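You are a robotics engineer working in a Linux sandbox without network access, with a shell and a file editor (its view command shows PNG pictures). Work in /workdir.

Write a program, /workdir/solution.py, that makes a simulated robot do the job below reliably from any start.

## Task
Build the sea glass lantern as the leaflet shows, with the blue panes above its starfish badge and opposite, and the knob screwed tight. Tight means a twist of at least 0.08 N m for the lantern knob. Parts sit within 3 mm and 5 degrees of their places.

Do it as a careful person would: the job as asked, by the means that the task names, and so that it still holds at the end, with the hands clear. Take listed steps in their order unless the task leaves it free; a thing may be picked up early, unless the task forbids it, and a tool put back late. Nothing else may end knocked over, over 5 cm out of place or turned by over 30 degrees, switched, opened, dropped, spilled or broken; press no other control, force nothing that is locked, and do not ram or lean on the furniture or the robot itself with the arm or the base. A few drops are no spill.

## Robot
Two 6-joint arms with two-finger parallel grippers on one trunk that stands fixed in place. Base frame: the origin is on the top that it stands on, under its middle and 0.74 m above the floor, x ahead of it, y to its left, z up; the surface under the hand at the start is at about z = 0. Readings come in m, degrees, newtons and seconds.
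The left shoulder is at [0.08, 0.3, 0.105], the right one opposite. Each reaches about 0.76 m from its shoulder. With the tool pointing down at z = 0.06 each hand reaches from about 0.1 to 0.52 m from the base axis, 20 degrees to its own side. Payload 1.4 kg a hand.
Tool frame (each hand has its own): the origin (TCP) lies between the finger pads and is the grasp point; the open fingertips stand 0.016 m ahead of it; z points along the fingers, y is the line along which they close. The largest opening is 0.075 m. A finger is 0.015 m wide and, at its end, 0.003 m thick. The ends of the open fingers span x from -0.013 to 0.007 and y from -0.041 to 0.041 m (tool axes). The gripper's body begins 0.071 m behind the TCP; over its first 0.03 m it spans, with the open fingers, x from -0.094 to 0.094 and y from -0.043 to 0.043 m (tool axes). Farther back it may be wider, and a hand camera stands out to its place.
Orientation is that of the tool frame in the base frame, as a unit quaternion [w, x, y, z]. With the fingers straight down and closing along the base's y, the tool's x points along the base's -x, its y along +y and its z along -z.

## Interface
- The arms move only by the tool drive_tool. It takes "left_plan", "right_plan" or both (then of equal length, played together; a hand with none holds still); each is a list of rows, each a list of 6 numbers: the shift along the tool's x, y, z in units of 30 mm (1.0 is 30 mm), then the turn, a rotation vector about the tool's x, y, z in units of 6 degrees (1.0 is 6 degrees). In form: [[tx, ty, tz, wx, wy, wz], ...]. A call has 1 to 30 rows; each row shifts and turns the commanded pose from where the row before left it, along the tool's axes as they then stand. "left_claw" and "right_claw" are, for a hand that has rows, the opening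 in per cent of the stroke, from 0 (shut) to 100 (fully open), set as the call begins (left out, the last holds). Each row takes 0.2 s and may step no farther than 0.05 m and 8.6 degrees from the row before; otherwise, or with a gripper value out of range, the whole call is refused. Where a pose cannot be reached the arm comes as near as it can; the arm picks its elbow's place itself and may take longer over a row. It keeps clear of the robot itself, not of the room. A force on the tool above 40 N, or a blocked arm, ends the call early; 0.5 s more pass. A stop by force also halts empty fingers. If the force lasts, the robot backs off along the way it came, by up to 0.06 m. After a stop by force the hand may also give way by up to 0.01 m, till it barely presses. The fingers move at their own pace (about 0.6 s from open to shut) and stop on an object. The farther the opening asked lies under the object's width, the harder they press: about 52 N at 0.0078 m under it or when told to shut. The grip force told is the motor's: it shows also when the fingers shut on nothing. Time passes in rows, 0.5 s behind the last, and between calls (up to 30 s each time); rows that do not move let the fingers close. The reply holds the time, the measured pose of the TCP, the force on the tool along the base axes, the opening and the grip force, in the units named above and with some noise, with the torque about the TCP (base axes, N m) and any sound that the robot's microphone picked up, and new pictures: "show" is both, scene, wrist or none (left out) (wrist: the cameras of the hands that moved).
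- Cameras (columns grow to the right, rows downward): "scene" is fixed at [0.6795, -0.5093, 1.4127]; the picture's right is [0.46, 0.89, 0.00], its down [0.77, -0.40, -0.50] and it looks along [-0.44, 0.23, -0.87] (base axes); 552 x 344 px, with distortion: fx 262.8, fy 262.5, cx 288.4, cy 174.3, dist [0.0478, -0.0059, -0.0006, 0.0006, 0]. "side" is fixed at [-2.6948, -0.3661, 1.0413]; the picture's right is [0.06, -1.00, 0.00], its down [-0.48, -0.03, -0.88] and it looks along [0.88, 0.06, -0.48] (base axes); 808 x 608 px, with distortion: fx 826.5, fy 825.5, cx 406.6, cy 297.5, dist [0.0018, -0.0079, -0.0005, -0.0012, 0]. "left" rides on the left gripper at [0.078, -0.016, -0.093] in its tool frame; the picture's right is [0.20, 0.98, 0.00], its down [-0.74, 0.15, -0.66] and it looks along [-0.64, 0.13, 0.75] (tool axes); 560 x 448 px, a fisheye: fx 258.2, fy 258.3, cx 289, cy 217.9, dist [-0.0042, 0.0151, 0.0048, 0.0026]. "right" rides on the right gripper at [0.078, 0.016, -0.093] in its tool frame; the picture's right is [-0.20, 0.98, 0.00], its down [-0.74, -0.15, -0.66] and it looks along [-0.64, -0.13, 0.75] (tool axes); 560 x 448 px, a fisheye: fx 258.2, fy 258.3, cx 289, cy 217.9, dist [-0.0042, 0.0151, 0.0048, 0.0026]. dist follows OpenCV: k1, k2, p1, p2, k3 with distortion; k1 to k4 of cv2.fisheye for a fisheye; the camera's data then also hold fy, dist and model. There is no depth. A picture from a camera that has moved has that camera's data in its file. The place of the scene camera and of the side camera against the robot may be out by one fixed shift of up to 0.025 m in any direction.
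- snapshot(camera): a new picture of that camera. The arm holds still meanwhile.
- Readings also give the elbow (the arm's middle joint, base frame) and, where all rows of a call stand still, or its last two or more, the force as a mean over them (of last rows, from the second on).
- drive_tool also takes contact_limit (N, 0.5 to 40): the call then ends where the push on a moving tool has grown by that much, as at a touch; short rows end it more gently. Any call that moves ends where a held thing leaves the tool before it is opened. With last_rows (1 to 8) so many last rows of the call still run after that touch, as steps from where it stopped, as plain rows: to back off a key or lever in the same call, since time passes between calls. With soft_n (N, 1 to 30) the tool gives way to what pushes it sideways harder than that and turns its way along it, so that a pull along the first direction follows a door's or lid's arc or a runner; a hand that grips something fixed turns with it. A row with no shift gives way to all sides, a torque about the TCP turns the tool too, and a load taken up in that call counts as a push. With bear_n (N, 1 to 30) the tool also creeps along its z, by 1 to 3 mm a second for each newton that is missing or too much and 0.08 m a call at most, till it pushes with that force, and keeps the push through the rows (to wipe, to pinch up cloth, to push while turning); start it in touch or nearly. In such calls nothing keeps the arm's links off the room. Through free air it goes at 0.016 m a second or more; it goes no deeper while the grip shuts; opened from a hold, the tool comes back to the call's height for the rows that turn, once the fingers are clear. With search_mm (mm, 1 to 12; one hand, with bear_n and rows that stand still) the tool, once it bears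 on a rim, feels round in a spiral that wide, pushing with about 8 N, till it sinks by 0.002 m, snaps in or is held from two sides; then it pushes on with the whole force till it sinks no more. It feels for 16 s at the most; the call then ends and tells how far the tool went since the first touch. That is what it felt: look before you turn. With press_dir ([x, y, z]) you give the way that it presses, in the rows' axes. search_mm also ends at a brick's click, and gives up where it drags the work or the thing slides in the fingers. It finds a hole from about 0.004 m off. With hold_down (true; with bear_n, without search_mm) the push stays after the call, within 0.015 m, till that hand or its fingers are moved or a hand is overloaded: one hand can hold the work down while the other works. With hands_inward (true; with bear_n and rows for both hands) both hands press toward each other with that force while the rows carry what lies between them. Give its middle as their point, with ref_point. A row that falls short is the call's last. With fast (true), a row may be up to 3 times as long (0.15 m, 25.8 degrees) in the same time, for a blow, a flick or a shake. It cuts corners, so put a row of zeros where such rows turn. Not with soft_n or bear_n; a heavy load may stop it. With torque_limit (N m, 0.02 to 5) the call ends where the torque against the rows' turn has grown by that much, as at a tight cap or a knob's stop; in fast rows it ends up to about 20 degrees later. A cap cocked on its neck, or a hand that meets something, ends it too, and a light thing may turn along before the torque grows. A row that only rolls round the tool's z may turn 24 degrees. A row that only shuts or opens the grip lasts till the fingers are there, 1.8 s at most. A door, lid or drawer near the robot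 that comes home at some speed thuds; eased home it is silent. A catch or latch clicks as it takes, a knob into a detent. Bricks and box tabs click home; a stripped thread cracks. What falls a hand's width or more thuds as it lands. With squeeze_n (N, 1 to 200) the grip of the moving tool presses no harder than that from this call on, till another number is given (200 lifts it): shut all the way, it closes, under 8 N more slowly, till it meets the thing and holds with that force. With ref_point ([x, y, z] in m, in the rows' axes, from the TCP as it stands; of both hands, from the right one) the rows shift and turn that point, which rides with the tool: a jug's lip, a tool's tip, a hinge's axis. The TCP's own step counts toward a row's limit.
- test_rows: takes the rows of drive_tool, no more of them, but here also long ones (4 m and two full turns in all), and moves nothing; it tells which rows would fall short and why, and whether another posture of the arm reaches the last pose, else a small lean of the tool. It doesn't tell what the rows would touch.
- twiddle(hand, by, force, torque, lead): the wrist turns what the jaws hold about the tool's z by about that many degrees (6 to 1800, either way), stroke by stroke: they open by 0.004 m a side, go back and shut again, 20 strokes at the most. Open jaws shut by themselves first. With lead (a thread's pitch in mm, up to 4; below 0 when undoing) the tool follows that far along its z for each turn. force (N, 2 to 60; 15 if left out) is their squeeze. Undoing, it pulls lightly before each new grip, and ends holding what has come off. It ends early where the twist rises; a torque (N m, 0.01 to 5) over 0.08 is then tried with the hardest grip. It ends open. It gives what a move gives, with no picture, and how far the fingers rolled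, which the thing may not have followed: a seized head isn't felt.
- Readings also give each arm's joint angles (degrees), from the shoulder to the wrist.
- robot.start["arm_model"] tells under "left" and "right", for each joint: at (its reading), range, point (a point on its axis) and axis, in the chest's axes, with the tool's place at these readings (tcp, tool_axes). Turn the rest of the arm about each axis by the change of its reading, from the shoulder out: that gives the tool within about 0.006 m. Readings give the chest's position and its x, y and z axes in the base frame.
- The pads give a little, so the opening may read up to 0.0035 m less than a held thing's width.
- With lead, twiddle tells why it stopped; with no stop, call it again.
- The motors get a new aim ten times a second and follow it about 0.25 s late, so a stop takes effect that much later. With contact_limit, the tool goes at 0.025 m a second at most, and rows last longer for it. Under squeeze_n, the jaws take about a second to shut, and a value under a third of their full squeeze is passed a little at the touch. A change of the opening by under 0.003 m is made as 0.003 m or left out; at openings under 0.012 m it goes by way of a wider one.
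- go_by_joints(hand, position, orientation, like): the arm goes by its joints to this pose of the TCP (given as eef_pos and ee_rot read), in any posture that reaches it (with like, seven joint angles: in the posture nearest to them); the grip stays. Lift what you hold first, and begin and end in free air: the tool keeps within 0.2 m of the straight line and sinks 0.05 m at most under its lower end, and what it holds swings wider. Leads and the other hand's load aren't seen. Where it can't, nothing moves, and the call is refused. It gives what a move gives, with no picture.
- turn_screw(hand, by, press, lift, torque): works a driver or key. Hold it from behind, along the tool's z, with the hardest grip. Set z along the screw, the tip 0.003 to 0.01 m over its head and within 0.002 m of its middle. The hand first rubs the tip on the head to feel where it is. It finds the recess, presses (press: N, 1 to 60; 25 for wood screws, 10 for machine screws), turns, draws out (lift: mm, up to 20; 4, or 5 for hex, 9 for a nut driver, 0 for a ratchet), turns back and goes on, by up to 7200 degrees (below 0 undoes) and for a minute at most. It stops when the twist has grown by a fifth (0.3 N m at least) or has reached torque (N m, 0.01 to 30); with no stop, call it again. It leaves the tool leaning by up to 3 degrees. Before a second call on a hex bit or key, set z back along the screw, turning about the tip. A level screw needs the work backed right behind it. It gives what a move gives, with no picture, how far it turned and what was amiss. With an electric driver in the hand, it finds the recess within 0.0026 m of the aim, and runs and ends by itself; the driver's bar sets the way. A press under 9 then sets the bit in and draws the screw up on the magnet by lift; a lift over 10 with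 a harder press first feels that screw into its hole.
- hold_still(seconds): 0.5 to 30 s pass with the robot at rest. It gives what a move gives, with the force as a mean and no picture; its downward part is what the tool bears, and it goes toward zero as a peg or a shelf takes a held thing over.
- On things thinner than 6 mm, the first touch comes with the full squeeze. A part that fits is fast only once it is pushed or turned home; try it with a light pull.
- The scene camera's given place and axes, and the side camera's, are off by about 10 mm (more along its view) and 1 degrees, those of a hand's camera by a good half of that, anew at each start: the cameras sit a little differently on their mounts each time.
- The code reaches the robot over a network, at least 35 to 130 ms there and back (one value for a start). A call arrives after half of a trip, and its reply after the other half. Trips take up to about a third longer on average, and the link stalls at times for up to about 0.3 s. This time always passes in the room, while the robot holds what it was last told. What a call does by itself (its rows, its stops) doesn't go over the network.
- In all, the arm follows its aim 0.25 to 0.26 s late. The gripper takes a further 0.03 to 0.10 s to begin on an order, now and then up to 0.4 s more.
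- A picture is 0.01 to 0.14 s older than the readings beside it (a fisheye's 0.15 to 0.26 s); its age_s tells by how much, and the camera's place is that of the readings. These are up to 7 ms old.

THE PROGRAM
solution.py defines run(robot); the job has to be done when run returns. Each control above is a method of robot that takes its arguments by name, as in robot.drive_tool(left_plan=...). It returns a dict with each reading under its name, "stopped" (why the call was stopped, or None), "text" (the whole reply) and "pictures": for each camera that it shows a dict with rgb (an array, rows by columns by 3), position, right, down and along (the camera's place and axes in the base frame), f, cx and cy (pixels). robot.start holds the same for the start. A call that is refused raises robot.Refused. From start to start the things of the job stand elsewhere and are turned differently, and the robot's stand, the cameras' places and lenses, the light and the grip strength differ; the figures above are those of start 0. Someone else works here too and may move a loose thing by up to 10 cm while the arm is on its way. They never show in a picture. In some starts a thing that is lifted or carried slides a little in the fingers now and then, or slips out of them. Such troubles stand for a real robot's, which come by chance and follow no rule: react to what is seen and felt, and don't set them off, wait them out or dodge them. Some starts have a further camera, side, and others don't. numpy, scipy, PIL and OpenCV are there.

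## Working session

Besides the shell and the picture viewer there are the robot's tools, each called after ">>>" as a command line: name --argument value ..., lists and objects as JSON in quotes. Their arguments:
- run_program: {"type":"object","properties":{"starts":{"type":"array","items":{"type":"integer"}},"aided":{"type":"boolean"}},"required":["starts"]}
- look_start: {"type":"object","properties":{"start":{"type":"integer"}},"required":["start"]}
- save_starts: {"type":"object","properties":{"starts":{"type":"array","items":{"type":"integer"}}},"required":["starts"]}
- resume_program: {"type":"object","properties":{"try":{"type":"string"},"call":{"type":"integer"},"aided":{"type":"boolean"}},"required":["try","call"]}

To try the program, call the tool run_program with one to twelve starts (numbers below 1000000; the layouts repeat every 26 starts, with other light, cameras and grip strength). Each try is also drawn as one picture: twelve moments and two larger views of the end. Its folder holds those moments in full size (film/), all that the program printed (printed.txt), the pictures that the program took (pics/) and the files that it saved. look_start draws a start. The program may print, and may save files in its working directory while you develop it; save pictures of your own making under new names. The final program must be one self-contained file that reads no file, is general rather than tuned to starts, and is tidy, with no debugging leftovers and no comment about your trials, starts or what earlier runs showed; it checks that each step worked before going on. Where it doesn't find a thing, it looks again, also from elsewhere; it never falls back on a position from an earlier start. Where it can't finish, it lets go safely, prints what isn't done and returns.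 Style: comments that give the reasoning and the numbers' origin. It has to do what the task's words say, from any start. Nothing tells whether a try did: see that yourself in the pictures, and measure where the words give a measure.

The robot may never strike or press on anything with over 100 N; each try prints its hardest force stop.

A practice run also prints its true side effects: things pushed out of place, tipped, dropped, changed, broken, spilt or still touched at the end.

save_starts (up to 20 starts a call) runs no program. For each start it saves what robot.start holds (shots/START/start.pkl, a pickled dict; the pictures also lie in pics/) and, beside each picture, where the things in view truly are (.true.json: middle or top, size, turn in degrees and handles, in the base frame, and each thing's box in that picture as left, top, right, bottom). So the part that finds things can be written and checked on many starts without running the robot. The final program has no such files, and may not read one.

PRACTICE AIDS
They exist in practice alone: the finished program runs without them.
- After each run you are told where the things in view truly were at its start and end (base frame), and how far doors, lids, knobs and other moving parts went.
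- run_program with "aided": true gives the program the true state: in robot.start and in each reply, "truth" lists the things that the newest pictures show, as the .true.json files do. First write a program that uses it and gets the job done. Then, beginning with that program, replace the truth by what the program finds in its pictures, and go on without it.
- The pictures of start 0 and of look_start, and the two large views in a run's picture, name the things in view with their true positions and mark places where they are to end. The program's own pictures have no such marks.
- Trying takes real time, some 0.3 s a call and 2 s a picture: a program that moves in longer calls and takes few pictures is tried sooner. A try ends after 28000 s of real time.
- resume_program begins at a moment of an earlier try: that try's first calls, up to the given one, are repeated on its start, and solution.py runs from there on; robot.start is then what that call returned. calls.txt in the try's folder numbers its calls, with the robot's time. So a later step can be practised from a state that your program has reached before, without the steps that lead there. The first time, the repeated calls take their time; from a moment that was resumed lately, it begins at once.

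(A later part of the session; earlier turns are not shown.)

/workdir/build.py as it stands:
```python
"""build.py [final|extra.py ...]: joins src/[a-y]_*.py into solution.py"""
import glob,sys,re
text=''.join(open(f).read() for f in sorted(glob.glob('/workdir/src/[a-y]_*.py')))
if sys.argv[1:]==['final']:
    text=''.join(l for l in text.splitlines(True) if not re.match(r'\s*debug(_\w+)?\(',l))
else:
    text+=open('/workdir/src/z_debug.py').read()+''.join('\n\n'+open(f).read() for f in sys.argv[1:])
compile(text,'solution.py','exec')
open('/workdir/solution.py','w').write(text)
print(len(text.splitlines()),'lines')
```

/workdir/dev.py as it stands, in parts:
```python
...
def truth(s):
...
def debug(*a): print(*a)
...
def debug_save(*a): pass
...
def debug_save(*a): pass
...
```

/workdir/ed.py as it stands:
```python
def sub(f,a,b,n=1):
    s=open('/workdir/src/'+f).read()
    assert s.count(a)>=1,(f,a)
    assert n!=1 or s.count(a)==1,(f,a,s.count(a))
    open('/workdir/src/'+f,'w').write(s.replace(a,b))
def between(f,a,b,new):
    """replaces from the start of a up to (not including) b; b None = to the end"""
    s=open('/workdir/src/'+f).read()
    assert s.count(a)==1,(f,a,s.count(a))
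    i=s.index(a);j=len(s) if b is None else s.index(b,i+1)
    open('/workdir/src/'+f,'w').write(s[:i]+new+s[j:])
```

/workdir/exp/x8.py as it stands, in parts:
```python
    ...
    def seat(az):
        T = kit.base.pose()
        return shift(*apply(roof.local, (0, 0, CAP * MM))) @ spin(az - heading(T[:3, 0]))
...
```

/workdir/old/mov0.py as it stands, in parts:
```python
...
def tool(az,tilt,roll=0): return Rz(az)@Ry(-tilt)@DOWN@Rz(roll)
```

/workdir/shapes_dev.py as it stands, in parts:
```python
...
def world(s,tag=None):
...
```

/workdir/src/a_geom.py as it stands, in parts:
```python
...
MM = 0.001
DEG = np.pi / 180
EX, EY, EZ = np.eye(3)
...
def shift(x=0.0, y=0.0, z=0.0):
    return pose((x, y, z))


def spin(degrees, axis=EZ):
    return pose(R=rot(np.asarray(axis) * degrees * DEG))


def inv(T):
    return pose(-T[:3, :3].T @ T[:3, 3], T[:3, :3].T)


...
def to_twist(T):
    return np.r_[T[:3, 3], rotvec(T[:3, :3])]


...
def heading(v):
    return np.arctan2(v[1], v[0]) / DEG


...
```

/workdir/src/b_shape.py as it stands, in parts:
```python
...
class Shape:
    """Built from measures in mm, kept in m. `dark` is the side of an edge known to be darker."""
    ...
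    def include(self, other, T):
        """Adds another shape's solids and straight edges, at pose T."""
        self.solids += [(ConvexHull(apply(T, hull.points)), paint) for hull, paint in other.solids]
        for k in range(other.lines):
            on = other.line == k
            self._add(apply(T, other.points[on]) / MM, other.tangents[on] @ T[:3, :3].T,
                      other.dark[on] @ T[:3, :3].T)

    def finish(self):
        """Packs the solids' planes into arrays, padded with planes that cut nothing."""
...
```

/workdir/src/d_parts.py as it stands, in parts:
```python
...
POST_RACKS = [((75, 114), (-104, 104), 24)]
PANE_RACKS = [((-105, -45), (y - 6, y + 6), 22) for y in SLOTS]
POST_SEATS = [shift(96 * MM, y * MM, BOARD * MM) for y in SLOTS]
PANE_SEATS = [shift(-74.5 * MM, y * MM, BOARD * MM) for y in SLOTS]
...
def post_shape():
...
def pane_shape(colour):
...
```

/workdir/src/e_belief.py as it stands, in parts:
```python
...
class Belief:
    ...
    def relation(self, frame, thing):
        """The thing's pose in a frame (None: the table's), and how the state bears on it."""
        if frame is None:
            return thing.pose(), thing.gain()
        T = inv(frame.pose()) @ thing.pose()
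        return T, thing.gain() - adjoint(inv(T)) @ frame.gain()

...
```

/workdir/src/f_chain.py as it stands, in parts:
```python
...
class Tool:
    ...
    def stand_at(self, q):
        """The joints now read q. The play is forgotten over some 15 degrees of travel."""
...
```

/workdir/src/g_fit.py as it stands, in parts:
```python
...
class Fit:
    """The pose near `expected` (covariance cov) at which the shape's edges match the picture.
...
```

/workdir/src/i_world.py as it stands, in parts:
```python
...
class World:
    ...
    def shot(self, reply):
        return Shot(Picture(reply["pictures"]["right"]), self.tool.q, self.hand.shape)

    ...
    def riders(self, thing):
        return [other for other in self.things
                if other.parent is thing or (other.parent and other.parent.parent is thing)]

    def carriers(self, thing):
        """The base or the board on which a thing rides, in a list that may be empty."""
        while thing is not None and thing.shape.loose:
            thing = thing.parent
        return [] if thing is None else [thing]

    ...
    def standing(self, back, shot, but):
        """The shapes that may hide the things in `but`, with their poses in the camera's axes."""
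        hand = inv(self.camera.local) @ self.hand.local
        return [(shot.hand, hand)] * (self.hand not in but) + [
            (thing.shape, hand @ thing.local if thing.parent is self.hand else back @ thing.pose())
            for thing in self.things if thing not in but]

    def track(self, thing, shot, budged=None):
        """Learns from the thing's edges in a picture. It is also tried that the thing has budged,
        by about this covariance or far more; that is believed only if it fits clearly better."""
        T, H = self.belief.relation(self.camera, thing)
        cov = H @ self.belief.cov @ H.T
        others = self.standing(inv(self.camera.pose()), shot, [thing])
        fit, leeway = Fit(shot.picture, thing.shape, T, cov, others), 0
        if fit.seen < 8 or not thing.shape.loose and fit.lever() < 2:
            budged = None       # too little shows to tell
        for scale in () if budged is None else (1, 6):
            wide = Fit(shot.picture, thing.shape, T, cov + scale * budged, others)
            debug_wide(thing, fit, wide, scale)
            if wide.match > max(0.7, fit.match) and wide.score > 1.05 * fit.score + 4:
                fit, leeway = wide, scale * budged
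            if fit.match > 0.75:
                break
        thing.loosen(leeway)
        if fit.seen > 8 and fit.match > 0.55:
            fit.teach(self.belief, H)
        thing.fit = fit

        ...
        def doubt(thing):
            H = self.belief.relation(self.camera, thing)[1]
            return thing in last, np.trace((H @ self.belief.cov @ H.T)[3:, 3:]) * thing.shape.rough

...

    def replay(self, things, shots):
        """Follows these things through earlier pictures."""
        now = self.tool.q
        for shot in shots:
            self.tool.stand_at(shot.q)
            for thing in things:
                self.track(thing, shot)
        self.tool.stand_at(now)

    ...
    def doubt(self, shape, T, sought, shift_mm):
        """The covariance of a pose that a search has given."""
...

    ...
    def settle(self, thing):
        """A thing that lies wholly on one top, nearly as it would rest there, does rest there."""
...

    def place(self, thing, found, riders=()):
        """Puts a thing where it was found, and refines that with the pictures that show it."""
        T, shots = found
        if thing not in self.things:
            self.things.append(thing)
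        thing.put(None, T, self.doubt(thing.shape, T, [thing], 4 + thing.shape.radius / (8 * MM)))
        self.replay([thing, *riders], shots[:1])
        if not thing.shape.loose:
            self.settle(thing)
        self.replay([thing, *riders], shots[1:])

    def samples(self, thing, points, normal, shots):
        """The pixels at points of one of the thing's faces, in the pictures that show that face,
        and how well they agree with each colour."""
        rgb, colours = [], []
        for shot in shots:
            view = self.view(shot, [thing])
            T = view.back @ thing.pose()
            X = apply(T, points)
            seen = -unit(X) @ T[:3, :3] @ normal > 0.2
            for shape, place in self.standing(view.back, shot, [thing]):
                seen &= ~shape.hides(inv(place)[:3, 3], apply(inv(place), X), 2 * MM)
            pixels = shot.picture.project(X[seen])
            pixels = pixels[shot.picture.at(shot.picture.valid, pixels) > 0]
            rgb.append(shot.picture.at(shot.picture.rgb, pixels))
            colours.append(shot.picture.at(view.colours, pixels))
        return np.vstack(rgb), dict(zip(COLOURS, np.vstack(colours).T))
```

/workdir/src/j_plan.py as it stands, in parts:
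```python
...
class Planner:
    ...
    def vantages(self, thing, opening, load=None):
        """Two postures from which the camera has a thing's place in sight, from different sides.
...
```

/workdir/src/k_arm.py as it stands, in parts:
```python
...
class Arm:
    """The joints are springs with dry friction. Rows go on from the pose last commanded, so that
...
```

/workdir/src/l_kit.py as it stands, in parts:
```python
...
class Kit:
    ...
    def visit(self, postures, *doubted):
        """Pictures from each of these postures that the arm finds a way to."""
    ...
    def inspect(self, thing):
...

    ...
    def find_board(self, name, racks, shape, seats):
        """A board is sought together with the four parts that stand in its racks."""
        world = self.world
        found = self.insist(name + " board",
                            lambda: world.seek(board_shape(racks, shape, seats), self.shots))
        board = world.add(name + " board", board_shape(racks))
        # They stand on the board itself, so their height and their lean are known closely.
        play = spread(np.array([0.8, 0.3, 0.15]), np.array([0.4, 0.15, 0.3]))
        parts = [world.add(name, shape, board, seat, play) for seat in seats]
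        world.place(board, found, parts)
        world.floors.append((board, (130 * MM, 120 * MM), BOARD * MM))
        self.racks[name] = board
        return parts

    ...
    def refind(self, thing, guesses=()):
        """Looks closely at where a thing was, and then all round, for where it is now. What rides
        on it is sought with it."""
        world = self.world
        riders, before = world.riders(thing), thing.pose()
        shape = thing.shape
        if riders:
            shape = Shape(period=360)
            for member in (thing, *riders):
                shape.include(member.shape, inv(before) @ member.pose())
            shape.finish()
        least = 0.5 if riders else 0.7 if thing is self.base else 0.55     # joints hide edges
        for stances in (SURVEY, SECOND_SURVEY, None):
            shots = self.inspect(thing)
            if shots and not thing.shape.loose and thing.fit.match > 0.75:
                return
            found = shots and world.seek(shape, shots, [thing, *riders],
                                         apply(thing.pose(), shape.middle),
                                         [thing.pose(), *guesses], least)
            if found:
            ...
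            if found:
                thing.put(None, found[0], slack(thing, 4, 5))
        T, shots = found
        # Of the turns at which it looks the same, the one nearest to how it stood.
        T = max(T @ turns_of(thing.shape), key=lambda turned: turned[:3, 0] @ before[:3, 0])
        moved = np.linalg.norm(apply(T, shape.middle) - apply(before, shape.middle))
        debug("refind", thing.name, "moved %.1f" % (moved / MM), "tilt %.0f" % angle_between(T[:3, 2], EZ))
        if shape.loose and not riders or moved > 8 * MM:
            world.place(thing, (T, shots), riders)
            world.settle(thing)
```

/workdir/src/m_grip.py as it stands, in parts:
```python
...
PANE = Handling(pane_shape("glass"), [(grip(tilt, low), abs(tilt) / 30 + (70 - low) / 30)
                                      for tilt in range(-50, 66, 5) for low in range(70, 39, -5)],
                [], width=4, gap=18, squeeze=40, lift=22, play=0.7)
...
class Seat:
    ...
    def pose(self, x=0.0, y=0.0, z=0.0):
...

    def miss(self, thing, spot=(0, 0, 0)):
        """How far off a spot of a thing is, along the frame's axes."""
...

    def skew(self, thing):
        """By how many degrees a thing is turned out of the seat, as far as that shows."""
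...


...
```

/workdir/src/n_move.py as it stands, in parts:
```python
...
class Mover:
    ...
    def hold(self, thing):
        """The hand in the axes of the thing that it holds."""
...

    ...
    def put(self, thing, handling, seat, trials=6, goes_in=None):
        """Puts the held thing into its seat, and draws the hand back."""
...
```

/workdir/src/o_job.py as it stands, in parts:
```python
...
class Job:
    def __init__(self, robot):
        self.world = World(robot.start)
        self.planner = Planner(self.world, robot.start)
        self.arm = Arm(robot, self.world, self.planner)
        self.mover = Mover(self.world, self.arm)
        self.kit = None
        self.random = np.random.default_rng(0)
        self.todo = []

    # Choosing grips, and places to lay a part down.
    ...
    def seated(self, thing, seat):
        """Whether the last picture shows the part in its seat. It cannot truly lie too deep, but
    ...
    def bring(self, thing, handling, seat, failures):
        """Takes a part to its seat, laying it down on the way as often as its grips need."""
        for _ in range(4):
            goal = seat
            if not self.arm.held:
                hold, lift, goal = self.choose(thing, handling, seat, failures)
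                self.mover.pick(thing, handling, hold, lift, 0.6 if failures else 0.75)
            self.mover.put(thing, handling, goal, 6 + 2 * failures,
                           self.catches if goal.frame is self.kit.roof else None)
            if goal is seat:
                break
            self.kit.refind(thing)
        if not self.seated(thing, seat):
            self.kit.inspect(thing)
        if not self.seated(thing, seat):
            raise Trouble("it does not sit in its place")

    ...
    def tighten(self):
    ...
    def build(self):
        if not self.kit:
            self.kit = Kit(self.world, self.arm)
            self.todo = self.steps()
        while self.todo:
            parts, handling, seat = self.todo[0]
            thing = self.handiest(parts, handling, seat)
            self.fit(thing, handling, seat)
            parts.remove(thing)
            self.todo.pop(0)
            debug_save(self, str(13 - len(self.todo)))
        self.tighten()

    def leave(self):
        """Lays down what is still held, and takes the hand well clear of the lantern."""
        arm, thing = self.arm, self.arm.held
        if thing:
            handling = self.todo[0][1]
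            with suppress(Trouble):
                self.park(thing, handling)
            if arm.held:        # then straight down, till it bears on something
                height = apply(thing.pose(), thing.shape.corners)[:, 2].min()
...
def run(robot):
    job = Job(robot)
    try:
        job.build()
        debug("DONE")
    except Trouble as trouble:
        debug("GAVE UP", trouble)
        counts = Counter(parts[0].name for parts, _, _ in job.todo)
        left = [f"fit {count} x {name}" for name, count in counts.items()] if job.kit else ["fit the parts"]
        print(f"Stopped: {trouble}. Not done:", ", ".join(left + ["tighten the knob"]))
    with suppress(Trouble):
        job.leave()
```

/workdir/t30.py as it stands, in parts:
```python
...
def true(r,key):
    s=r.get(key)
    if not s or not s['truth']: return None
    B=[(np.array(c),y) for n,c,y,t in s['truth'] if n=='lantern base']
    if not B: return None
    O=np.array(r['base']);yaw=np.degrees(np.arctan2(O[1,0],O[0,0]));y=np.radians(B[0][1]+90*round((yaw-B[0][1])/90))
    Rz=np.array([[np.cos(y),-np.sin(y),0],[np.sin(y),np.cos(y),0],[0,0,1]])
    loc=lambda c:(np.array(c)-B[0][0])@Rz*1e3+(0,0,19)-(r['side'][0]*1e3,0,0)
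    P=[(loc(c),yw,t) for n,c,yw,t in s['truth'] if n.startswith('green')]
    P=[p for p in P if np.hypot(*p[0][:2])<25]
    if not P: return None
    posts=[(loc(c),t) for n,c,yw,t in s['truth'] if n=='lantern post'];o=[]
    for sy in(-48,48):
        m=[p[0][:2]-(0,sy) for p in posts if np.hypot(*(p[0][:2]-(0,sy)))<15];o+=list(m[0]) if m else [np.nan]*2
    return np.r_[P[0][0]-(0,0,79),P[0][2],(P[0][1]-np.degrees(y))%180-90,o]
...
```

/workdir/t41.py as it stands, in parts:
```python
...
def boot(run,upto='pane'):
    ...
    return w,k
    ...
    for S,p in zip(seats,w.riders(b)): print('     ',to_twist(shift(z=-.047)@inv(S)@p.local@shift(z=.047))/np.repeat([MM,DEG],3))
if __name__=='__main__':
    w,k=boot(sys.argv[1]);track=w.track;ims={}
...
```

```bash
cd /workdir && python - <<'E'
from ed import *
f='i_world.py'
sub(f,'''    def carriers(self, thing):''','''    def whole(self, thing):
        """The shape of a thing together with all that rides on it."""
        if not self.riders(thing):
            return thing.shape
        shape = Shape(period=360, rough=thing.shape.rough)
        for member in (thing, *self.riders(thing)):
            shape.include(member.shape, inv(thing.pose()) @ member.pose())
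        return shape.finish()

    def carriers(self, thing):''')
sub(f,'''    def track(self, thing, shot, budged=None):
        """Learns from the thing's edges in a picture. It is also tried that the thing has budged,
        by about this covariance or far more; that is believed only if it fits clearly better."""
        T, H = self.belief.relation(self.camera, thing)
        cov = H @ self.belief.cov @ H.T
        others = self.standing(inv(self.camera.pose()), shot, [thing])
        fit, leeway = Fit(shot.picture, thing.shape, T, cov, others), 0
''','''    def track(self, thing, shot, budged=None, whole=None):
        """Learns from the edges of the thing, or of the whole that it carries, in a picture. It is
        also tried that the thing has budged, by about this covariance or far more; that is
        believed only if it fits clearly better."""
        T, H = self.belief.relation(self.camera, thing)
        cov = H @ self.belief.cov @ H.T
        others = self.standing(inv(self.camera.pose()), shot, [thing] + self.riders(thing) * bool(whole))
        fit, leeway = Fit(shot.picture, whole or thing.shape, T, cov, others), 0
''')
sub(f,'''    def replay(self, things, shots):''','''    def replay(self, things, shots, whole=None):''')
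sub(f,'''                self.track(thing, shot)
        self.tool.stand_at(now)''','''                self.track(thing, shot, whole=whole)
        self.tool.stand_at(now)''')
between(f,'''    def place(self, thing, found, riders=()):''','''    def samples(''','''    def place(self, thing, found):
        """Puts a thing where it was found, and refines that with the pictures that show it. The
        edges of a bare board are easily mistaken, so what it carries is first fitted with it."""
        T, shots = found
        if thing not in self.things:
            self.things.append(thing)
        thing.put(None, T, self.doubt(thing.shape, T, [thing], 4 + thing.shape.radius / (8 * MM)))
        if not thing.shape.loose:
            self.settle(thing)
        self.replay([thing], shots, self.whole(thing))
        self.replay(self.riders(thing), shots)

''')
f='l_kit.py'
sub(f,"world.place(board, found, parts)","world.place(board, found)")
sub(f,'''        riders, before = world.riders(thing), thing.pose()
        shape = thing.shape
        if riders:
            shape = Shape(period=360)
            for member in (thing, *riders):
                shape.include(member.shape, inv(before) @ member.pose())
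            shape.finish()
''','''        riders, shape, before = world.riders(thing), world.whole(thing), thing.pose()
''')
sub(f,"world.place(thing, (T, shots), riders)","world.place(thing, (T, shots))")
E
cat > t43.py <<'E'
"""offline boot of both boards from survey pictures; errors against truth, relative to the base"""
from t41 import *
import t41,dev
from multiprocessing import Pool
def one(run):
    s=int(run.split('start')[1])
    for m in (t41,dev): m.debug=lambda *a:None
    try:
        w,k=boot(run);txt=run
        track=w.track;ms=[]
        def spy(thing,shot,budged=None,whole=None):
            track(thing,shot,budged,whole)
            if thing.fit.seen>8: ms.append((bool(whole),thing.fit.match))
        w.track=spy
        tr={t['name']:t for t in truth(s)}
        for name,racks,shape,seats in (('pane',PANE_RACKS,pane_shape('glass'),PANE_SEATS),('post',POST_RACKS,post_shape(),POST_SEATS)):
            ms.clear()
            parts=k.find_board(name,racks,shape,seats);T=k.racks[name].pose();t=tr[f'lantern {name} board']
            off=np.abs([to_twist(shift(z=-.047)@inv(S)@p.local@shift(z=.047))/np.repeat([MM,DEG],3) for S,p in zip(seats,parts)]).max(0)
            e=(T[:3,3]-t['centre'])[:2]-(k.base.pose()[:3,3]-tr['lantern base']['centre'])[:2]
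            txt+='\n   %s err %s yaw %.1f off %s whole %s parts min %.2f med %.2f'%(name,e/MM,(heading(T[:3,0])-t['yaw']+180)%360-180,off,np.round([m for a,m in ms if a],2).tolist(),min(m for a,m in ms if not a),np.median([m for a,m in ms if not a]))
        return txt
    except Exception as e: return run+' '+repr(e)
if __name__=='__main__':
    for t in Pool(8).map(one,sys.argv[1:]): print(t)
E
nproc; ls runs | grep -E "^02[4-7]"; time python t43.py $(ls runs | grep ^027) 2>&1 | grep -v seed
```

```text
2
024_start104
024_start105
024_start107
024_start108
024_start109
024_start110
024_start114
024_start115
024_start120
024_start126
025_start137
025_start138
025_start139
025_start140
025_start141
025_start142
025_start143
025_start144
025_start146
025_start148
025_start149
025_start155
026_start137
026_start139
026_start140
026_start141
026_start143
026_start146
026_start15
026_start17
026_start2
026_start20
026_start21
026_start23
027_start14
027_start15
027_start17
027_start2
027_start20
027_start21
027_start23
027_start24
027_start14
   pane err [3.6 1.6] yaw -1.0 off [0.5 0.1 0.  0.1 0.1 0.1] whole [0.77, 0.82, 0.88, 1.0, 1.0] parts min 0.77 med 0.97
   post err [-2.1 -3.3] yaw -0.9 off [0.2 0.1 0.1 0.1 0.  0.1] whole [0.82, 0.82, 0.83, 0.83, 0.84, 0.89] parts min 0.72 med 0.81
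027_start15
   pane err [3.4 2.1] yaw -1.1 off [0.3 0.1 0.  0.1 0.1 0.1] whole [0.82, 0.74, 0.88, 0.97, 1.0] parts min 0.87 med 0.94
   post err [-1.9 -2.4] yaw -0.7 off [0.7 0.6 0.1 0.5 0.1 0.1] whole [0.83, 0.8, 0.79, 0.78, 0.84, 0.89] parts min 0.62 med 0.75
027_start17
   pane err [-1.3 -2.4] yaw 0.2 off [0.6 0.4 0.  0.4 0.1 0.2] whole [0.75, 0.78, 0.81, 1.0] parts min 0.81 med 0.92
   post err [1.6 1.8] yaw 0.8 off [0.3 0.1 0.  0.1 0.  0.1] whole [0.78, 0.86, 0.75, 0.75, 0.82, 0.82] parts min 0.46 med 0.78
027_start2
   pane err [3.9 2.7] yaw -1.4 off [0.4 0.3 0.  0.2 0.1 0.2] whole [0.8, 0.84, 0.86, 1.0, 1.0] parts min 0.91 med 0.93
   post err [-2.1 -3.5] yaw -0.9 off [0.4 0.1 0.  0.1 0.  0. ] whole [0.87, 0.84, 0.85, 0.86, 0.81, 0.9] parts min 0.74 med 0.84
027_start20
   pane err [3.5 2.2] yaw -1.0 off [0.4 0.2 0.  0.1 0.1 0.1] whole [0.86, 0.88, 0.92, 1.0, 1.0] parts min 0.85 med 1.00
   post err [-3.1 -4.7] yaw -0.7 off [0.4 0.2 0.  0.3 0.  0. ] whole [0.92, 0.88, 0.87, 0.88, 0.84, 0.92] parts min 0.49 med 0.88
027_start21
   pane err [-7.  -6.5] yaw 2.4 off [0.4 0.2 0.  0.2 0.1 0.1] whole [0.81, 0.9, 0.94, 1.0, 1.0] parts min 0.90 med 0.96
   post err [7.6 8.1] yaw 2.4 off [0.3 0.3 0.  0.3 0.  0. ] whole [0.88, 0.85, 0.88, 0.91, 0.91, 0.87] parts min 0.82 med 0.88
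027_start23
   pane err [-0.8 -1.3] yaw 0.2 off [0.6 0.2 0.  0.3 0.1 0.2] whole [0.81, 0.82, 0.89, 1.0, 1.0] parts min 0.87 med 0.96
   post err [2.  0.9] yaw 0.6 off [0.2 0.2 0.  0.2 0.  0. ] whole [0.92, 0.83, 0.84, 0.86, 0.83, 0.92] parts min 0.76 med 0.88
027_start24
   pane err [-1.3 -0.1] yaw 0.2 off [0.3 0.2 0.  0.1 0.1 0.1] whole [0.9, 0.84, 0.94, 1.0, 1.0] parts min 0.79 med 0.94
   post err [1.8 0.3] yaw 0.4 off [0.4 0.3 0.1 0.3 0.  0. ] whole [0.94, 0.91, 0.92, 0.93, 0.89, 0.97] parts min 0.72 med 0.94
real	1m52.172s
user	3m33.463s
sys	0m3.185s
```

```bash
cd /workdir && cat src/k_arm.py src/m_grip.py && grep -n "def vantages" -A32 src/j_plan.py && cat src/z_debug.py
```

```text
# ----------------------------------------------------------------------------------------------
# Driving the right arm.
# ----------------------------------------------------------------------------------------------

class Trouble(Exception):
    """A step did not go as it should."""


class Arm:
    """The joints are springs with dry friction. Rows go on from the pose last commanded, so that
    pose is kept track of, and each joint's command is led by what friction and weight take off."""
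    STIFFNESS = np.array([300, 380, 380, 16, 20, 11]) * DEG        # N m per degree (measured)

    def __init__(self, robot, world, planner):
        self.robot, self.world, self.planner = robot, world, planner
        self.chain, self.tool = world.chain, world.tool
        self.aim = self.tool.q.copy()       # the joint angles of the commanded pose
        self.lead = np.zeros(6)             # the part of them that is meant for friction
        self.lag = np.array([0.03, 0.12, 0.04, 0.6, 0.6, 0.6])     # degrees that friction takes
        self.droop = np.zeros(6)            # and that weight adds; both are learnt on the way
        self.reply = robot.start
        self.held, self.grasp = None, 0.0   # the thing in the fingers, and their opening on it

    @property
    def opening(self):
        return self.reply["right_grip_width"]

    @property
    def load(self):
        return self.held and (self.held.shape, self.held.local)

    def take(self, reply):
        self.reply = reply
        self.world.note(reply)

    def send(self, rows, **options):
        try:
            self.take(self.robot.drive_tool(right_plan=np.round(rows, 5).tolist(), **options))
        except self.robot.Refused as refusal:
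            self.relax()
            raise Trouble(f"a move was refused ({refusal})") from None
        debug_call(self, rows, options)
        stopped = self.reply["stopped"]
        # Friction and a light push leave a large joint under 2 degrees off its aim.
        if not stopped and np.abs(self.tool.q - self.aim)[:3].max() > 3.5:
            stopped = "the arm fell short of its aim"
        if stopped:
            self.relax()
            self.take(self.robot.hold_still(seconds=1))     # fingers that lost their load shut
            debug_call(self, [], {"hold": 1})
        if self.held and self.opening < self.grasp / 2:
            thing, self.held = self.held, None
            self.world.lose(thing)
            raise Trouble(f"the {thing.name} slipped out of the fingers")
        if stopped:
            raise Trouble(stopped)

    def anchor(self):
        """Rows are relative, so the pose commanded drifts off the one kept track of, by some 2 mm
        in 50 calls. An absolute order sets it anew."""
        T, like = self.chain.links(self.aim)[0], np.array(self.reply["right_joint angles"])
        like[self.chain.used] = self.aim
        x, y, z, w = Rotation.from_matrix(T[:3, :3]).as_quat()
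        with suppress(self.robot.Refused):
            self.take(self.robot.go_by_joints(hand="right", position=T[:3, 3].tolist(),
                                              orientation=[w, x, y, z], like=like.tolist()))
            debug_call(self, [], {"sync": 1})

    def relax(self):
        """Commands the pose at which the arm stands, so that it presses on nothing."""
        self.aim, self.lead = self.tool.q.copy(), np.zeros(6)
        self.anchor()

    def run(self, aims, rest=0, **options):
        """Commands these joint angles, one for each row, and then stands for some rows."""
        poses = self.chain.links(np.vstack([self.aim, *aims]))[0]
        rows = [to_twist(inv(a) @ b) / np.repeat([30 * MM, 6 * DEG], 3)
                for a, b in zip(poses, poses[1:])] + [np.zeros(6)] * rest
        for first in range(0, len(rows), 30):
            if len(aims):
                self.aim = aims[min(first + 30, len(aims)) - 1]
            last = first + 30 >= len(rows)
            self.send(rows[first:first + 30],
                      **{k: v for k, v in options.items() if last or k != "show"})

    def follow(self, route, pace=35 * MM, rest=1, touching=False, wait=0, **options):
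        """Goes along straight lines in joint space, by this much for each row."""
        aims, at = [self.aim] * (1 + wait), self.tool.q
        for goal in route:
            move, at = goal - at, goal
            self.lead = np.where(np.abs(move) > 0.1, self.lag * np.sign(move),
                                 self.lead.clip(-0.6 * self.lag, 0.6 * self.lag))
            ends = aims[-1], goal + self.lead - self.droop
            way = self.chain.links(np.linspace(*ends, 9))[0]
            steps = np.array([to_twist(inv(a) @ b) for a, b in zip(way, way[1:])])
            count = 8 * max(np.linalg.norm(steps[:, :3], axis=1).max() / pace,
                            np.linalg.norm(steps[:, 3:], axis=1).max() / min(7.5 * DEG, pace / 0.2))
            aims += list(np.linspace(*ends, int(max(count, np.abs(move).max() / 10)) + 2)[1:])
        self.run(aims[1:], rest, **options)
        if not touching:
            miss = (np.abs(move) > 0.5) * (self.tool.q - at).clip(-0.3, 0.3)
            debug_trail(self, move, pace)
            self.droop += 0.25 * miss
            self.lag[3:] = (self.lag - 0.08 * miss * np.sign(move))[3:].clip(0.2, 1)

    def straight(self, goals, step=10 * MM):
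        """The joint angles along straight lines through poses of the tool."""
        start, poses = self.tool.pose(), []
        for goal in np.reshape(goals, (-1, 4, 4)):
            twist = to_twist(inv(start) @ goal)
            count = int(max(np.linalg.norm(twist[:3]) / step, np.linalg.norm(twist[3:]) / (4 * DEG)))
            poses += [blend(start, goal, (k + 1) / (count + 1)) for k in range(count + 1)]
            start = goal
        route = [self.tool.q]
        for T in poses:
            route.append(self.planner.nearest(T, route[-1]))
            miss = to_twist(inv(T) @ self.tool.pose_at(route[-1]))
            if np.linalg.norm(miss[:3]) > 2 * MM or np.linalg.norm(miss[3:]) > 6 * DEG:
                raise Trouble("the arm cannot go straight there")
        return route[1:]

    def slide(self, goals, pace=12 * MM, **options):
        self.follow(self.straight(goals, pace), 1.2 * pace, **options)

    def nudge(self, point, step, rest=3, **options):
        """Shifts a point that rides on the tool with the three large joints alone, which follow
        to 0.5 mm, while friction holds the wrist."""
        q = self.tool.q
        move = np.linalg.solve(self.planner.lever(q, apply(inv(self.tool.pose()), point))[1], step)
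        lead = np.r_[np.where(np.abs(move) > 0.05, self.lag[:3] * np.sign(move), self.lead[:3]), 0, 0, 0]
        goal = np.r_[self.aim[:3] + move + (lead - self.lead)[:3], (q - self.droop)[3:]]
        self.lead = lead
        count = int(np.linalg.norm(step) / (2 * MM)) + 1
        self.run(np.linspace(self.aim, goal, count + 1)[1:], rest, **options)

    def strain(self, q, force):
        """By how many degrees the joints give way when the tool pushes with a force."""
        J = self.chain.jacobian(q + self.tool.bend(q), self.tool.mount)[1]
        return J[:3].T @ force / DEG / self.STIFFNESS

    def travel(self, goal, opening=None, **options):
        """Goes to joint angles by a free way; empty fingers take the opening on the way."""
        self.anchor()
        wide = max(self.opening, opening or 0)
        for margin in (20 * MM, 10 * MM):
            route = self.planner.path(self.tool.q, goal, wide, self.load, margin)
            if route is not None:
                break
        else:
            raise Trouble("no free way")
        if opening is not None:
            options["right_claw"] = self.claw(opening)
        self.follow(route, **options)

    def claw(self, opening):
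        return float(np.clip(100 * opening / STROKE, 0, 100))

    def open(self, opening):
        self.held = None
        self.run([], 2, right_claw=self.claw(opening))

    def shut(self, squeeze):
        self.run([], 6, right_claw=0, squeeze_n=squeeze)

    def look(self, *doubted):
        """Learns from the picture of the last call, or from a new one."""
        if "right" not in (self.reply.get("pictures") or {}):
            self.run([], 2, show="wrist")
        shot = self.world.shot(self.reply)
        self.world.observe(shot, doubted)
        debug_look(self, shot)
        return shot


# ----------------------------------------------------------------------------------------------
# Ways to hold each part, places to put it, and the choice among them.
# ----------------------------------------------------------------------------------------------

def grip(tilt, lowest, across=0.0):
    """The hand in a part's axes: closing along y round y = across, leaning by tilt, with the
    fingers' lowest point at a height (mm)."""
    T = spin(180 - tilt, EY)
    tips = apply(T, MM * np.array([(7, 0, 16), (-13, 0, 16)]))
    return shift(-apply(T, (0, 0, 6 * MM))[0], across * MM, lowest * MM - tips[:, 2].min()) @ T


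def turning_grips(height, most=150):
    """Grips for a part that is not upright: the fingers' ends close on its axis, at a height."""
    return [(shift(z=height * MM) @ spin(180 - tilt, EY) @ shift(2 * MM, 0, -10 * MM), 1)
            for tilt in range(-most, most + 1, 15)]


class Handling:
    """grips: (hand in the part's axes, cost); `turning` ones serve only to lay it down anew.
    width: of the part between the pads; gap: how much wider they open; squeeze (N); lift: how far
    it must go straight up to be free; play: how exactly it must meet its seat."""

    def __init__(self, shape, grips, turning, width, gap, squeeze, lift, play):
        balls = hand_probe(round(width) + 4)
        rows = [(T, cost, k < len(grips)) for k, (T, cost) in enumerate(grips + turning)
                if (shape.distance(apply(T, balls[:, :3])) > balls[:, 3] / 2).all()]
        self.grips, self.costs, self.final = map(np.array, zip(*rows))
        self.width, self.open, self.squeeze = width * MM, (width + gap) * MM, squeeze
        self.lift, self.play = lift * MM, play * MM


HOLDER = Handling(holder_shape(), [(grip(tilt, low), abs(tilt) / 10 + (low - 8) / 2)
                                   for tilt in range(-30, 41, 10) for low in (8, 12)],
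                  turning_grips(11), width=50, gap=18, squeeze=25, lift=15, play=0.6)
CANDLE = Handling(candle_shape(), [(grip(tilt, 23), abs(tilt) / 10) for tilt in range(-50, 61, 10)],
                  turning_grips(24), width=38, gap=26, squeeze=20, lift=15, play=0.7)
# The arm cannot hold the hand upright at the height of the posts' tops, so it leans.
POST = Handling(post_shape(), [(grip(tilt, low), tilt / 25 + low / 15)
                               for tilt in range(30, 72, 2) for low in (96, 86, 76, 66, 56)]
                + [(T, 12) for T, _ in turning_grips(75, 60)],
                turning_grips(60, 120), width=18, gap=24, squeeze=200, lift=24, play=0.5)
PANE = Handling(pane_shape("glass"), [(grip(tilt, low), abs(tilt) / 30 + (70 - low) / 30)
                                      for tilt in range(-50, 66, 5) for low in range(70, 39, -5)],
                [], width=4, gap=18, squeeze=40, lift=22, play=0.7)
FRAME = Handling(frame_shape(), [(grip(tilt, 1.5, PITCH * side), abs(tilt) / 15)
                                 for tilt in range(-30, 46, 5) for side in (-1, 1)],
                 [], width=24, gap=20, squeeze=50, lift=15, play=0.7)
ROOF = Handling(roof_shape(), [(grip(tilt, 36), abs(tilt) / 15) for tilt in range(-30, 56, 5)],
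                [], width=35.8, gap=26, squeeze=40, lift=15, play=0.7)
KNOB = Handling(knob_shape(), [(grip(tilt, 9), abs(tilt - 35) / 15) for tilt in range(20, 66, 5)],
                turning_grips(19), width=27.5, gap=26, squeeze=20, lift=15, play=0.6)


class Seat:
    """A part's pose in a frame (a thing; None: the table). In mm above that: entry, where it meets
    what guides it; clear, where it can touch nothing; drop, from where it may be left to fall."""

    def __init__(self, frame, local, entry=0.0, clear=0.0, drop=0.0):
        self.frame, self.local = frame, local
        self.entry, self.clear, self.drop = entry * MM, max(entry, clear) * MM, drop * MM

    def origin(self):
        return np.eye(4) if self.frame is None else self.frame.pose()

    def pose(self, x=0.0, y=0.0, z=0.0):
        return self.origin() @ shift(x, y, z) @ self.local

    def miss(self, thing, spot=(0, 0, 0)):
        """How far off a spot of a thing is, along the frame's axes."""
        return apply(inv(self.origin()) @ thing.pose(), spot) - apply(self.local, spot)

    def skew(self, thing):
        """By how many degrees a thing is turned out of the seat, as far as that shows."""
        R, period = (inv(self.pose()) @ thing.pose())[:3, :3], thing.shape.period
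        return max(angle_between(R[:, 2], EZ), abs(wrap(heading(R[:, 0]), period)) if period else 0)


def turns_of(shape):
    return np.array([spin(a) for a in np.arange(0, 360, shape.period or 15)])


def rate_grips(planner, thing, T, handling, grips, leeway, rise, more=0.0, drop=0.0):
    """The cost of each (turn, grip) for a part at pose T that also has to be carried straight up
    by `rise`, and by some `more` where it may lean; and the height, up to `drop`, at which the
    hand would let go. The leeway is in degrees at a joint's limit, and half as many mm."""
    hands = (T @ turns_of(thing.shape)[:, None] @ grips).reshape(-1, 4, 4)
    obstacles = planner.obstacles([thing])
    cost, let_go = np.full(len(hands), np.inf), np.zeros(len(hands))
    # The fingers have to point downward and close about level.
    left = np.flatnonzero((hands[:, 2, 2] < -0.2) & (np.abs(hands[:, 2, 1]) < 0.45))
    top, room, cramped = np.zeros((len(hands), 6)), np.zeros(len(hands)), np.zeros(len(hands))
    if len(left):
        top[left], reached = planner.solve(shift(z=rise) @ hands[left], None, leeway)
        # Near its stretch the elbow opens by a degree for each millimetre.
        left = left[reached & (top[left, 2] > planner.limits[2, 0] - leeway + more / MM)]
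        room[left] = planner.clearance(top[left], handling.width, obstacles)
        left = left[room[left] > (1 - leeway / 2) * MM]
    if len(left):       # the open hand should be able to come and go along its fingers
        q, reached = planner.solve(shift(z=drop + 10 * MM) @ hands[left] @ shift(z=-30 * MM), top[left])
        cramped[left] = ~reached | (planner.clearance(q, handling.open, obstacles) < 3 * MM)
    for height in np.arange(0, drop + MM, 10 * MM):
        if not len(left):
            break
        q, reached = planner.solve(shift(z=height) @ hands[left], top[left], leeway)
        gap = np.min([room[left]] + [planner.clearance(q, opening, obstacles)
                                     for opening in (handling.width, handling.open)], 0)
        spare = np.minimum(planner.spare(q), planner.spare(top[left]))
        # With the elbow bent less than 55 degrees the arm overshoots small steps by millimetres.
        own = 0.06 * np.maximum(10 - spare, 0) ** 2 + 0.06 * np.maximum(11 - gap / MM, 0) ** 2 \
            + 0.008 * np.maximum(55 - top[left, 2], 0) ** 2 + 0.15 * height / MM + 0.002 * np.abs(q[:, 4:] - (90, 0)).sum(1) \
            + 15 * np.abs(hands[left, 2, 1]) + 8 * cramped[left]
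        better = reached & (gap > (1 - leeway / 2) * MM) & (own < cost[left])
        cost[left[better]], let_go[left[better]] = own[better], height
        left = left[~(reached & (gap > 4 * MM))]
    return cost.reshape(-1, len(grips)), let_go.reshape(-1, len(grips))


def rate_seat(planner, thing, seat, handling, grips, leeway=0.0):
    return rate_grips(planner, thing, seat.pose(), handling, grips, leeway,
                      seat.entry + 2 * MM, seat.clear - seat.entry + 2 * MM, seat.drop)
135:    def vantages(self, thing, opening, load=None):
136-        """Two postures from which the camera has a thing's place in sight, from different sides.
137-        That place lies ahead of the hand, where the fingers hide nothing."""
138-        middle = apply(thing.pose(), thing.shape.middle)
139-        back = 70 * MM + thing.shape.radius
140-        poses = np.array([shift(*middle) @ spin(azimuth) @ spin(180 - tilt, EY) @ shift(-0.02, 0, -far)
141-                          for azimuth in range(0, 360, 20) for tilt in (0, 15, 30, 45, 60)
142-                          for far in (back, back + 0.05)])
143-        q, reached = self.solve(poses)
144-        q = q[reached]
145-        q = q[self.clearance(q, opening, self.obstacles(), load) > 20 * MM]
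146-        if not len(q):
147-            return []
148-        eyes = (self.tool.pose_at(q) @ self.world.camera.local)[:, :3, 3]
149-        points = apply(thing.pose(), thing.shape.cloud[::len(thing.shape.cloud) // 40 + 1])
150-        others = [(shape, inv(T)) for shape, T in self.obstacles([thing, *self.world.riders(thing)])]
151-        hidden = [np.any([shape.hides(apply(T, eye), apply(T, points), -2 * MM) for shape, T in others], 0)
152-                  for eye in eyes]
153-        rays = middle - eyes
154-        worth = (1.05 - np.mean(hidden, -1)) / np.linalg.norm(rays, axis=1) * (1 - unit(rays)[:, 2])
155-        first = worth.argmax()
156-        apart = np.linalg.norm(unit(rays) - unit(rays[first]), axis=1)
157-        return [q[first], q[(worth * np.minimum(apart, 0.6)).argmax()]]
158-
159-    def line(self, a, b, degrees=2.0):
160-        return np.linspace(a, b, int(np.abs(b - a).max() / degrees) + 2)
161-
162-    def path(self, start, goal, opening, load=None, margin=15 * MM):
163-        """Joint angles to go through, along straight lines in joint space; None if none is free.
164-        Near its ends a way needs only as much room as the ends have themselves."""
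165-        obstacles = self.obstacles()
166-        ends = np.array([start, goal])
167-        tips = self.tool.pose_at(ends)[:, :3, 3]


import time as _time
np.set_printoptions(precision=2, suppress=True, linewidth=200)
_log = open("log.txt", "a")
_count = [0, 0]


def debug(*a):
    print(*a, file=_log, flush=True)


def debug_call(arm, rows, options):
    r = arm.reply
    _count[0] += 1
    print(_count[0], r["time"], *arm.tool.q.round(3), *arm.aim.round(3), *r.get("right_mean force", r["right_ft_force"]), *r["right_torque"], file=open("state.txt", "a"))
    text = [l for l in r["text"].split("\n") if l and not l.startswith(("left_", "right_", "chest", "time", "right joints", "left joints", "stops so"))]
    debug("  #%d t%.0f rows %d" % (_count[0], r["time"], len(rows)), " ".join("%s=%s" % (k[:7], v if not isinstance(v, float) else round(v, 1)) for k, v in options.items() if k not in ("show", "press_dir")),
          "F", np.array(r.get("right_mean force", r["right_ft_force"])).round(0), "w %.1f/%.0f" % (r["right_grip_width"] * 1e3, r["right_gripper_force"]), "dq", (arm.tool.q - arm.aim).round(1), " | ".join(dict.fromkeys(text))[:130])


def debug_look(arm, shot):
    _count[1] += 1
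    im = cv2.resize(shot.picture.rgb[..., ::-1].astype("u1"), None, fx=2, fy=2, interpolation=cv2.INTER_CUBIC)
    line = ""
    for t in arm.world.things:
        f = t.fit
        if f.seen > 8:
            line += " %s %.2f" % (t.name.split()[-1][:5], f.match) + ("(%.1f)" % (np.linalg.norm(f.step[:3]) * 1e3) if np.linalg.norm(f.step[:3]) > 0.001 else "")
        if hasattr(f, "outline"):
            for p, m in zip(f.outline.pixels, f.misses):
                cv2.circle(im, tuple(((p + 0.5) * 32 - 8).astype(int)), 16, (0, 255, 0) if abs(m) < 1 else (0, 0, 255), -1, cv2.LINE_AA, 4)
    cv2.imwrite("L%03d.jpg" % _count[1], im)
    debug("   L%d" % _count[1], line)
    import pickle
    pickle.dump(dict(call=_count[0], q=shot.q, camera=arm.world.camera.pose(), mount=arm.world.camera.local, opening=arm.opening, truth=arm.reply.get("truth"),
                     data={k: (np.asarray(v, "u1") if k == "rgb" else v) for k, v in arm.reply["pictures"]["right"].items()},
                     things=[(t.name, t.pose()) for t in arm.world.things]), open("L%03d.pkl" % _count[1], "wb"))


def debug_trail(arm, move, pace):
    print(_count[0], pace, *move.round(2), *(arm.tool.q - arm.aim).round(3), *arm.tool.q.round(1), *(arm.lead - arm.droop).round(3), file=open("trail.txt", "a"))


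def debug_save(job, name):
    import pickle
    class P(pickle.Pickler):
        def persistent_id(self, o):
            if o is job.arm.robot:
                return "robot"
            if isinstance(o, type) and globals().get(o.__name__) is o and o.__module__ == __name__:
                return o.__name__
        def reducer_override(self, o):
            if not isinstance(o, type) and type(o).__module__ == __name__ and not isinstance(o, Exception):
                return object.__new__, (type(o),), o.__dict__
            return NotImplemented
    P(open("ck_%s.pkl" % name, "wb")).dump((job, _count))
    debug("CHECKPOINT", name, "call", _count[0])


def debug_load(robot, path):
    import pickle
    class U(pickle.Unpickler):
        def persistent_load(self, k):
            return robot if k == "robot" else globals()[k]
    job, _count[:] = U(open(path, "rb")).load()
    debug("RESUMED", path, "dq", job.world.chain.read(robot.start) - job.world.tool.q)
    return job


def debug_miss(tag, thing, seat):
    T, H = thing.belief.relation(seat.frame, thing)
    R = rotvec(T[:3, :3] @ seat.local[:3, :3].T) / DEG
    debug("ST", tag, (seat.miss(thing) / MM).round(1), R.round(1), "sd", (np.sqrt(np.diag(H @ thing.belief.cov @ H.T)) / MM)[:3].round(1))


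def debug_wide(thing, fit, wide, scale):
    print(_count[1] + 1, thing.name.split()[-1], "held" if thing.parent is not None and thing.parent.name == "hand" else "free", scale, "seen %.0f match %.2f %.2f score %.1f %.1f" % (fit.seen, fit.match, wide.match, fit.score, wide.score),
          (to_twist(inv(fit.pose) @ wide.pose) / np.repeat([MM, DEG], 3)).round(1), "TAKEN" * bool(wide.match > max(0.7, fit.match) and wide.score > 1.05 * fit.score + 4), file=open("wide.txt", "a"))
```

```bash
cd /workdir && python - <<'E'
from ed import *
f='o_job.py'
sub(f,'''        if not self.seated(thing, seat):
            self.kit.inspect(thing)
''','''        # A pane can wedge a centimetre short of home, which shows only from the side.
        if handling is PANE or not self.seated(thing, seat):
            self.kit.inspect(thing)
            debug_miss("inspected", thing, seat)
''')
sub(f,'''            parts.remove(thing)
            self.todo.pop(0)
            debug_save(self, str(13 - len(self.todo)))
        self.tighten()
''','''            parts.remove(thing)
            self.fitted.append((thing, self.todo.pop(0)[2]))
            debug_save(self, str(13 - len(self.todo)))
        self.tighten()

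    def astray(self):
        """The names of the fitted parts that a last look from two sides finds out of place."""
        astray = set()
        for q in self.planner.vantages(self.kit.base, self.arm.opening):
            if self.kit.visit([q], self.kit.base):
                debug("last look", *["%s %.0f %.2f %.1f %.1f;" % (t.name.split()[-1], t.fit.seen, t.fit.match, np.linalg.norm(s.miss(t, t.shape.middle)) / MM, s.skew(t)) for t, s in self.fitted])
        return astray
''')
sub(f,'''        self.todo = []
''','''        self.todo, self.fitted = [], []
''')
sub(f,'''        job.build()
        debug("DONE")
    except Trouble as trouble:
        debug("GAVE UP", trouble)
''','''        job.build()
        debug("DONE")
        job.astray()
    except Exception as trouble:        # whatever it is, the hand must not be left gripping
        debug("GAVE UP", trouble, "" if isinstance(trouble, Trouble) else __import__("traceback").format_exc())
''')
E
cat > exp/x13.py <<'E'
_arrive, _hit = Mover.arrive, []


def arrive(self, thing, handling, seat):
    let_go = _arrive(self, thing, handling, seat)
    if "pane" in thing.name and thing not in _hit and seat.entry > 0.05:
        _hit.append(thing)
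        error = 1.8 * (-1) ** int(self.arm.reply["time"] * 10)
        corner = np.array([np.sign(self.hold(thing)[0, 2]) * -42.5, 0, 94]) * MM
        thing.local = thing.local @ shift(*corner) @ spin(error * np.sign(corner[0]), EY) @ shift(*-corner)
        debug("INJECT", error, "let go", let_go)
    return let_go


Mover.arrive = arrive
_miss = debug_miss
_last = []
_take = Arm.take


def take(self, reply):
    _take(self, reply)
    if reply.get("truth"):
        _last[:] = [reply["truth"]]


Arm.take = take


def debug_miss(tag, thing, seat):
    _miss(tag, thing, seat)
    if tag in ("inspected", "left") and _last:
        truth = _last[0]["things"] if isinstance(_last[0], dict) else _last[0]
        debug("TRUTH", [(t["name"], t["centre"][2], t["tilt"]) for t in truth if np.linalg.norm(np.subtract(t["centre"], seat.pose()[:3, 3])[:2]) < 0.02])
E
python build.py exp/x13.py; cat sum.py
```

```text
2665 lines
"""sum.py NNN : digest of the logs of one run_program call"""
import sys,glob,re
for d in sorted(glob.glob('runs/%03d_*'%int(sys.argv[1])),key=lambda d:int(d.split('start')[1])):
    s=int(d.split('start')[1]);out='';t=0;n=0;call=0;fmax=0;strokes=[]
    def flush():
        global out,n
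        if n>1: out+='x%d'%n
        n=0
    for l in open(d+'/log.txt'):
        m=re.match(r'  #(\d+) t(\d+) .*F \[(.*?)\]',l)
        if m:
            call,t=int(m[1]),int(m[2]);f=sum(float(x)**2 for x in m[3].split())**.5
            if f>16: out+=' <%dN#%d>'%(f,call)
        elif l.startswith('====='): flush();out+=' '+l.split()[-1][:3]
        elif l.startswith('TRIAL'): n+=1
        elif l.startswith('choose') and ' goal 1 ' not in l: flush();out+='(rest)'
        elif l.startswith('TROUBLE'): flush();out+=' [#%d %s]'%(call,l[8:].strip().replace('the ','')[:48])
        elif l.startswith('refind') and float(l.split('moved')[1].split()[0])>12: out+=' {%s}'%l[7:].strip()
        elif l.startswith('stroke'): strokes.append(l)
        elif l.startswith(('GAVE','DONE')): flush();out+=' '+l.strip()[:60]
    if strokes: out+=' strokes %d last %s'%(len(strokes),' '.join('%s/%s'%(x.split()[3],x.split()[5]) for x in strokes[-4:]))
    p=open(d+'/printed.txt').read() if glob.glob(d+'/printed.txt') else ''
    if 'Traceback' in p or 'Error' in p: out+=' ERR '+p.strip()[-300:]
    print('%d(L%d) t%d:'%(s,s%26,t),out)
```

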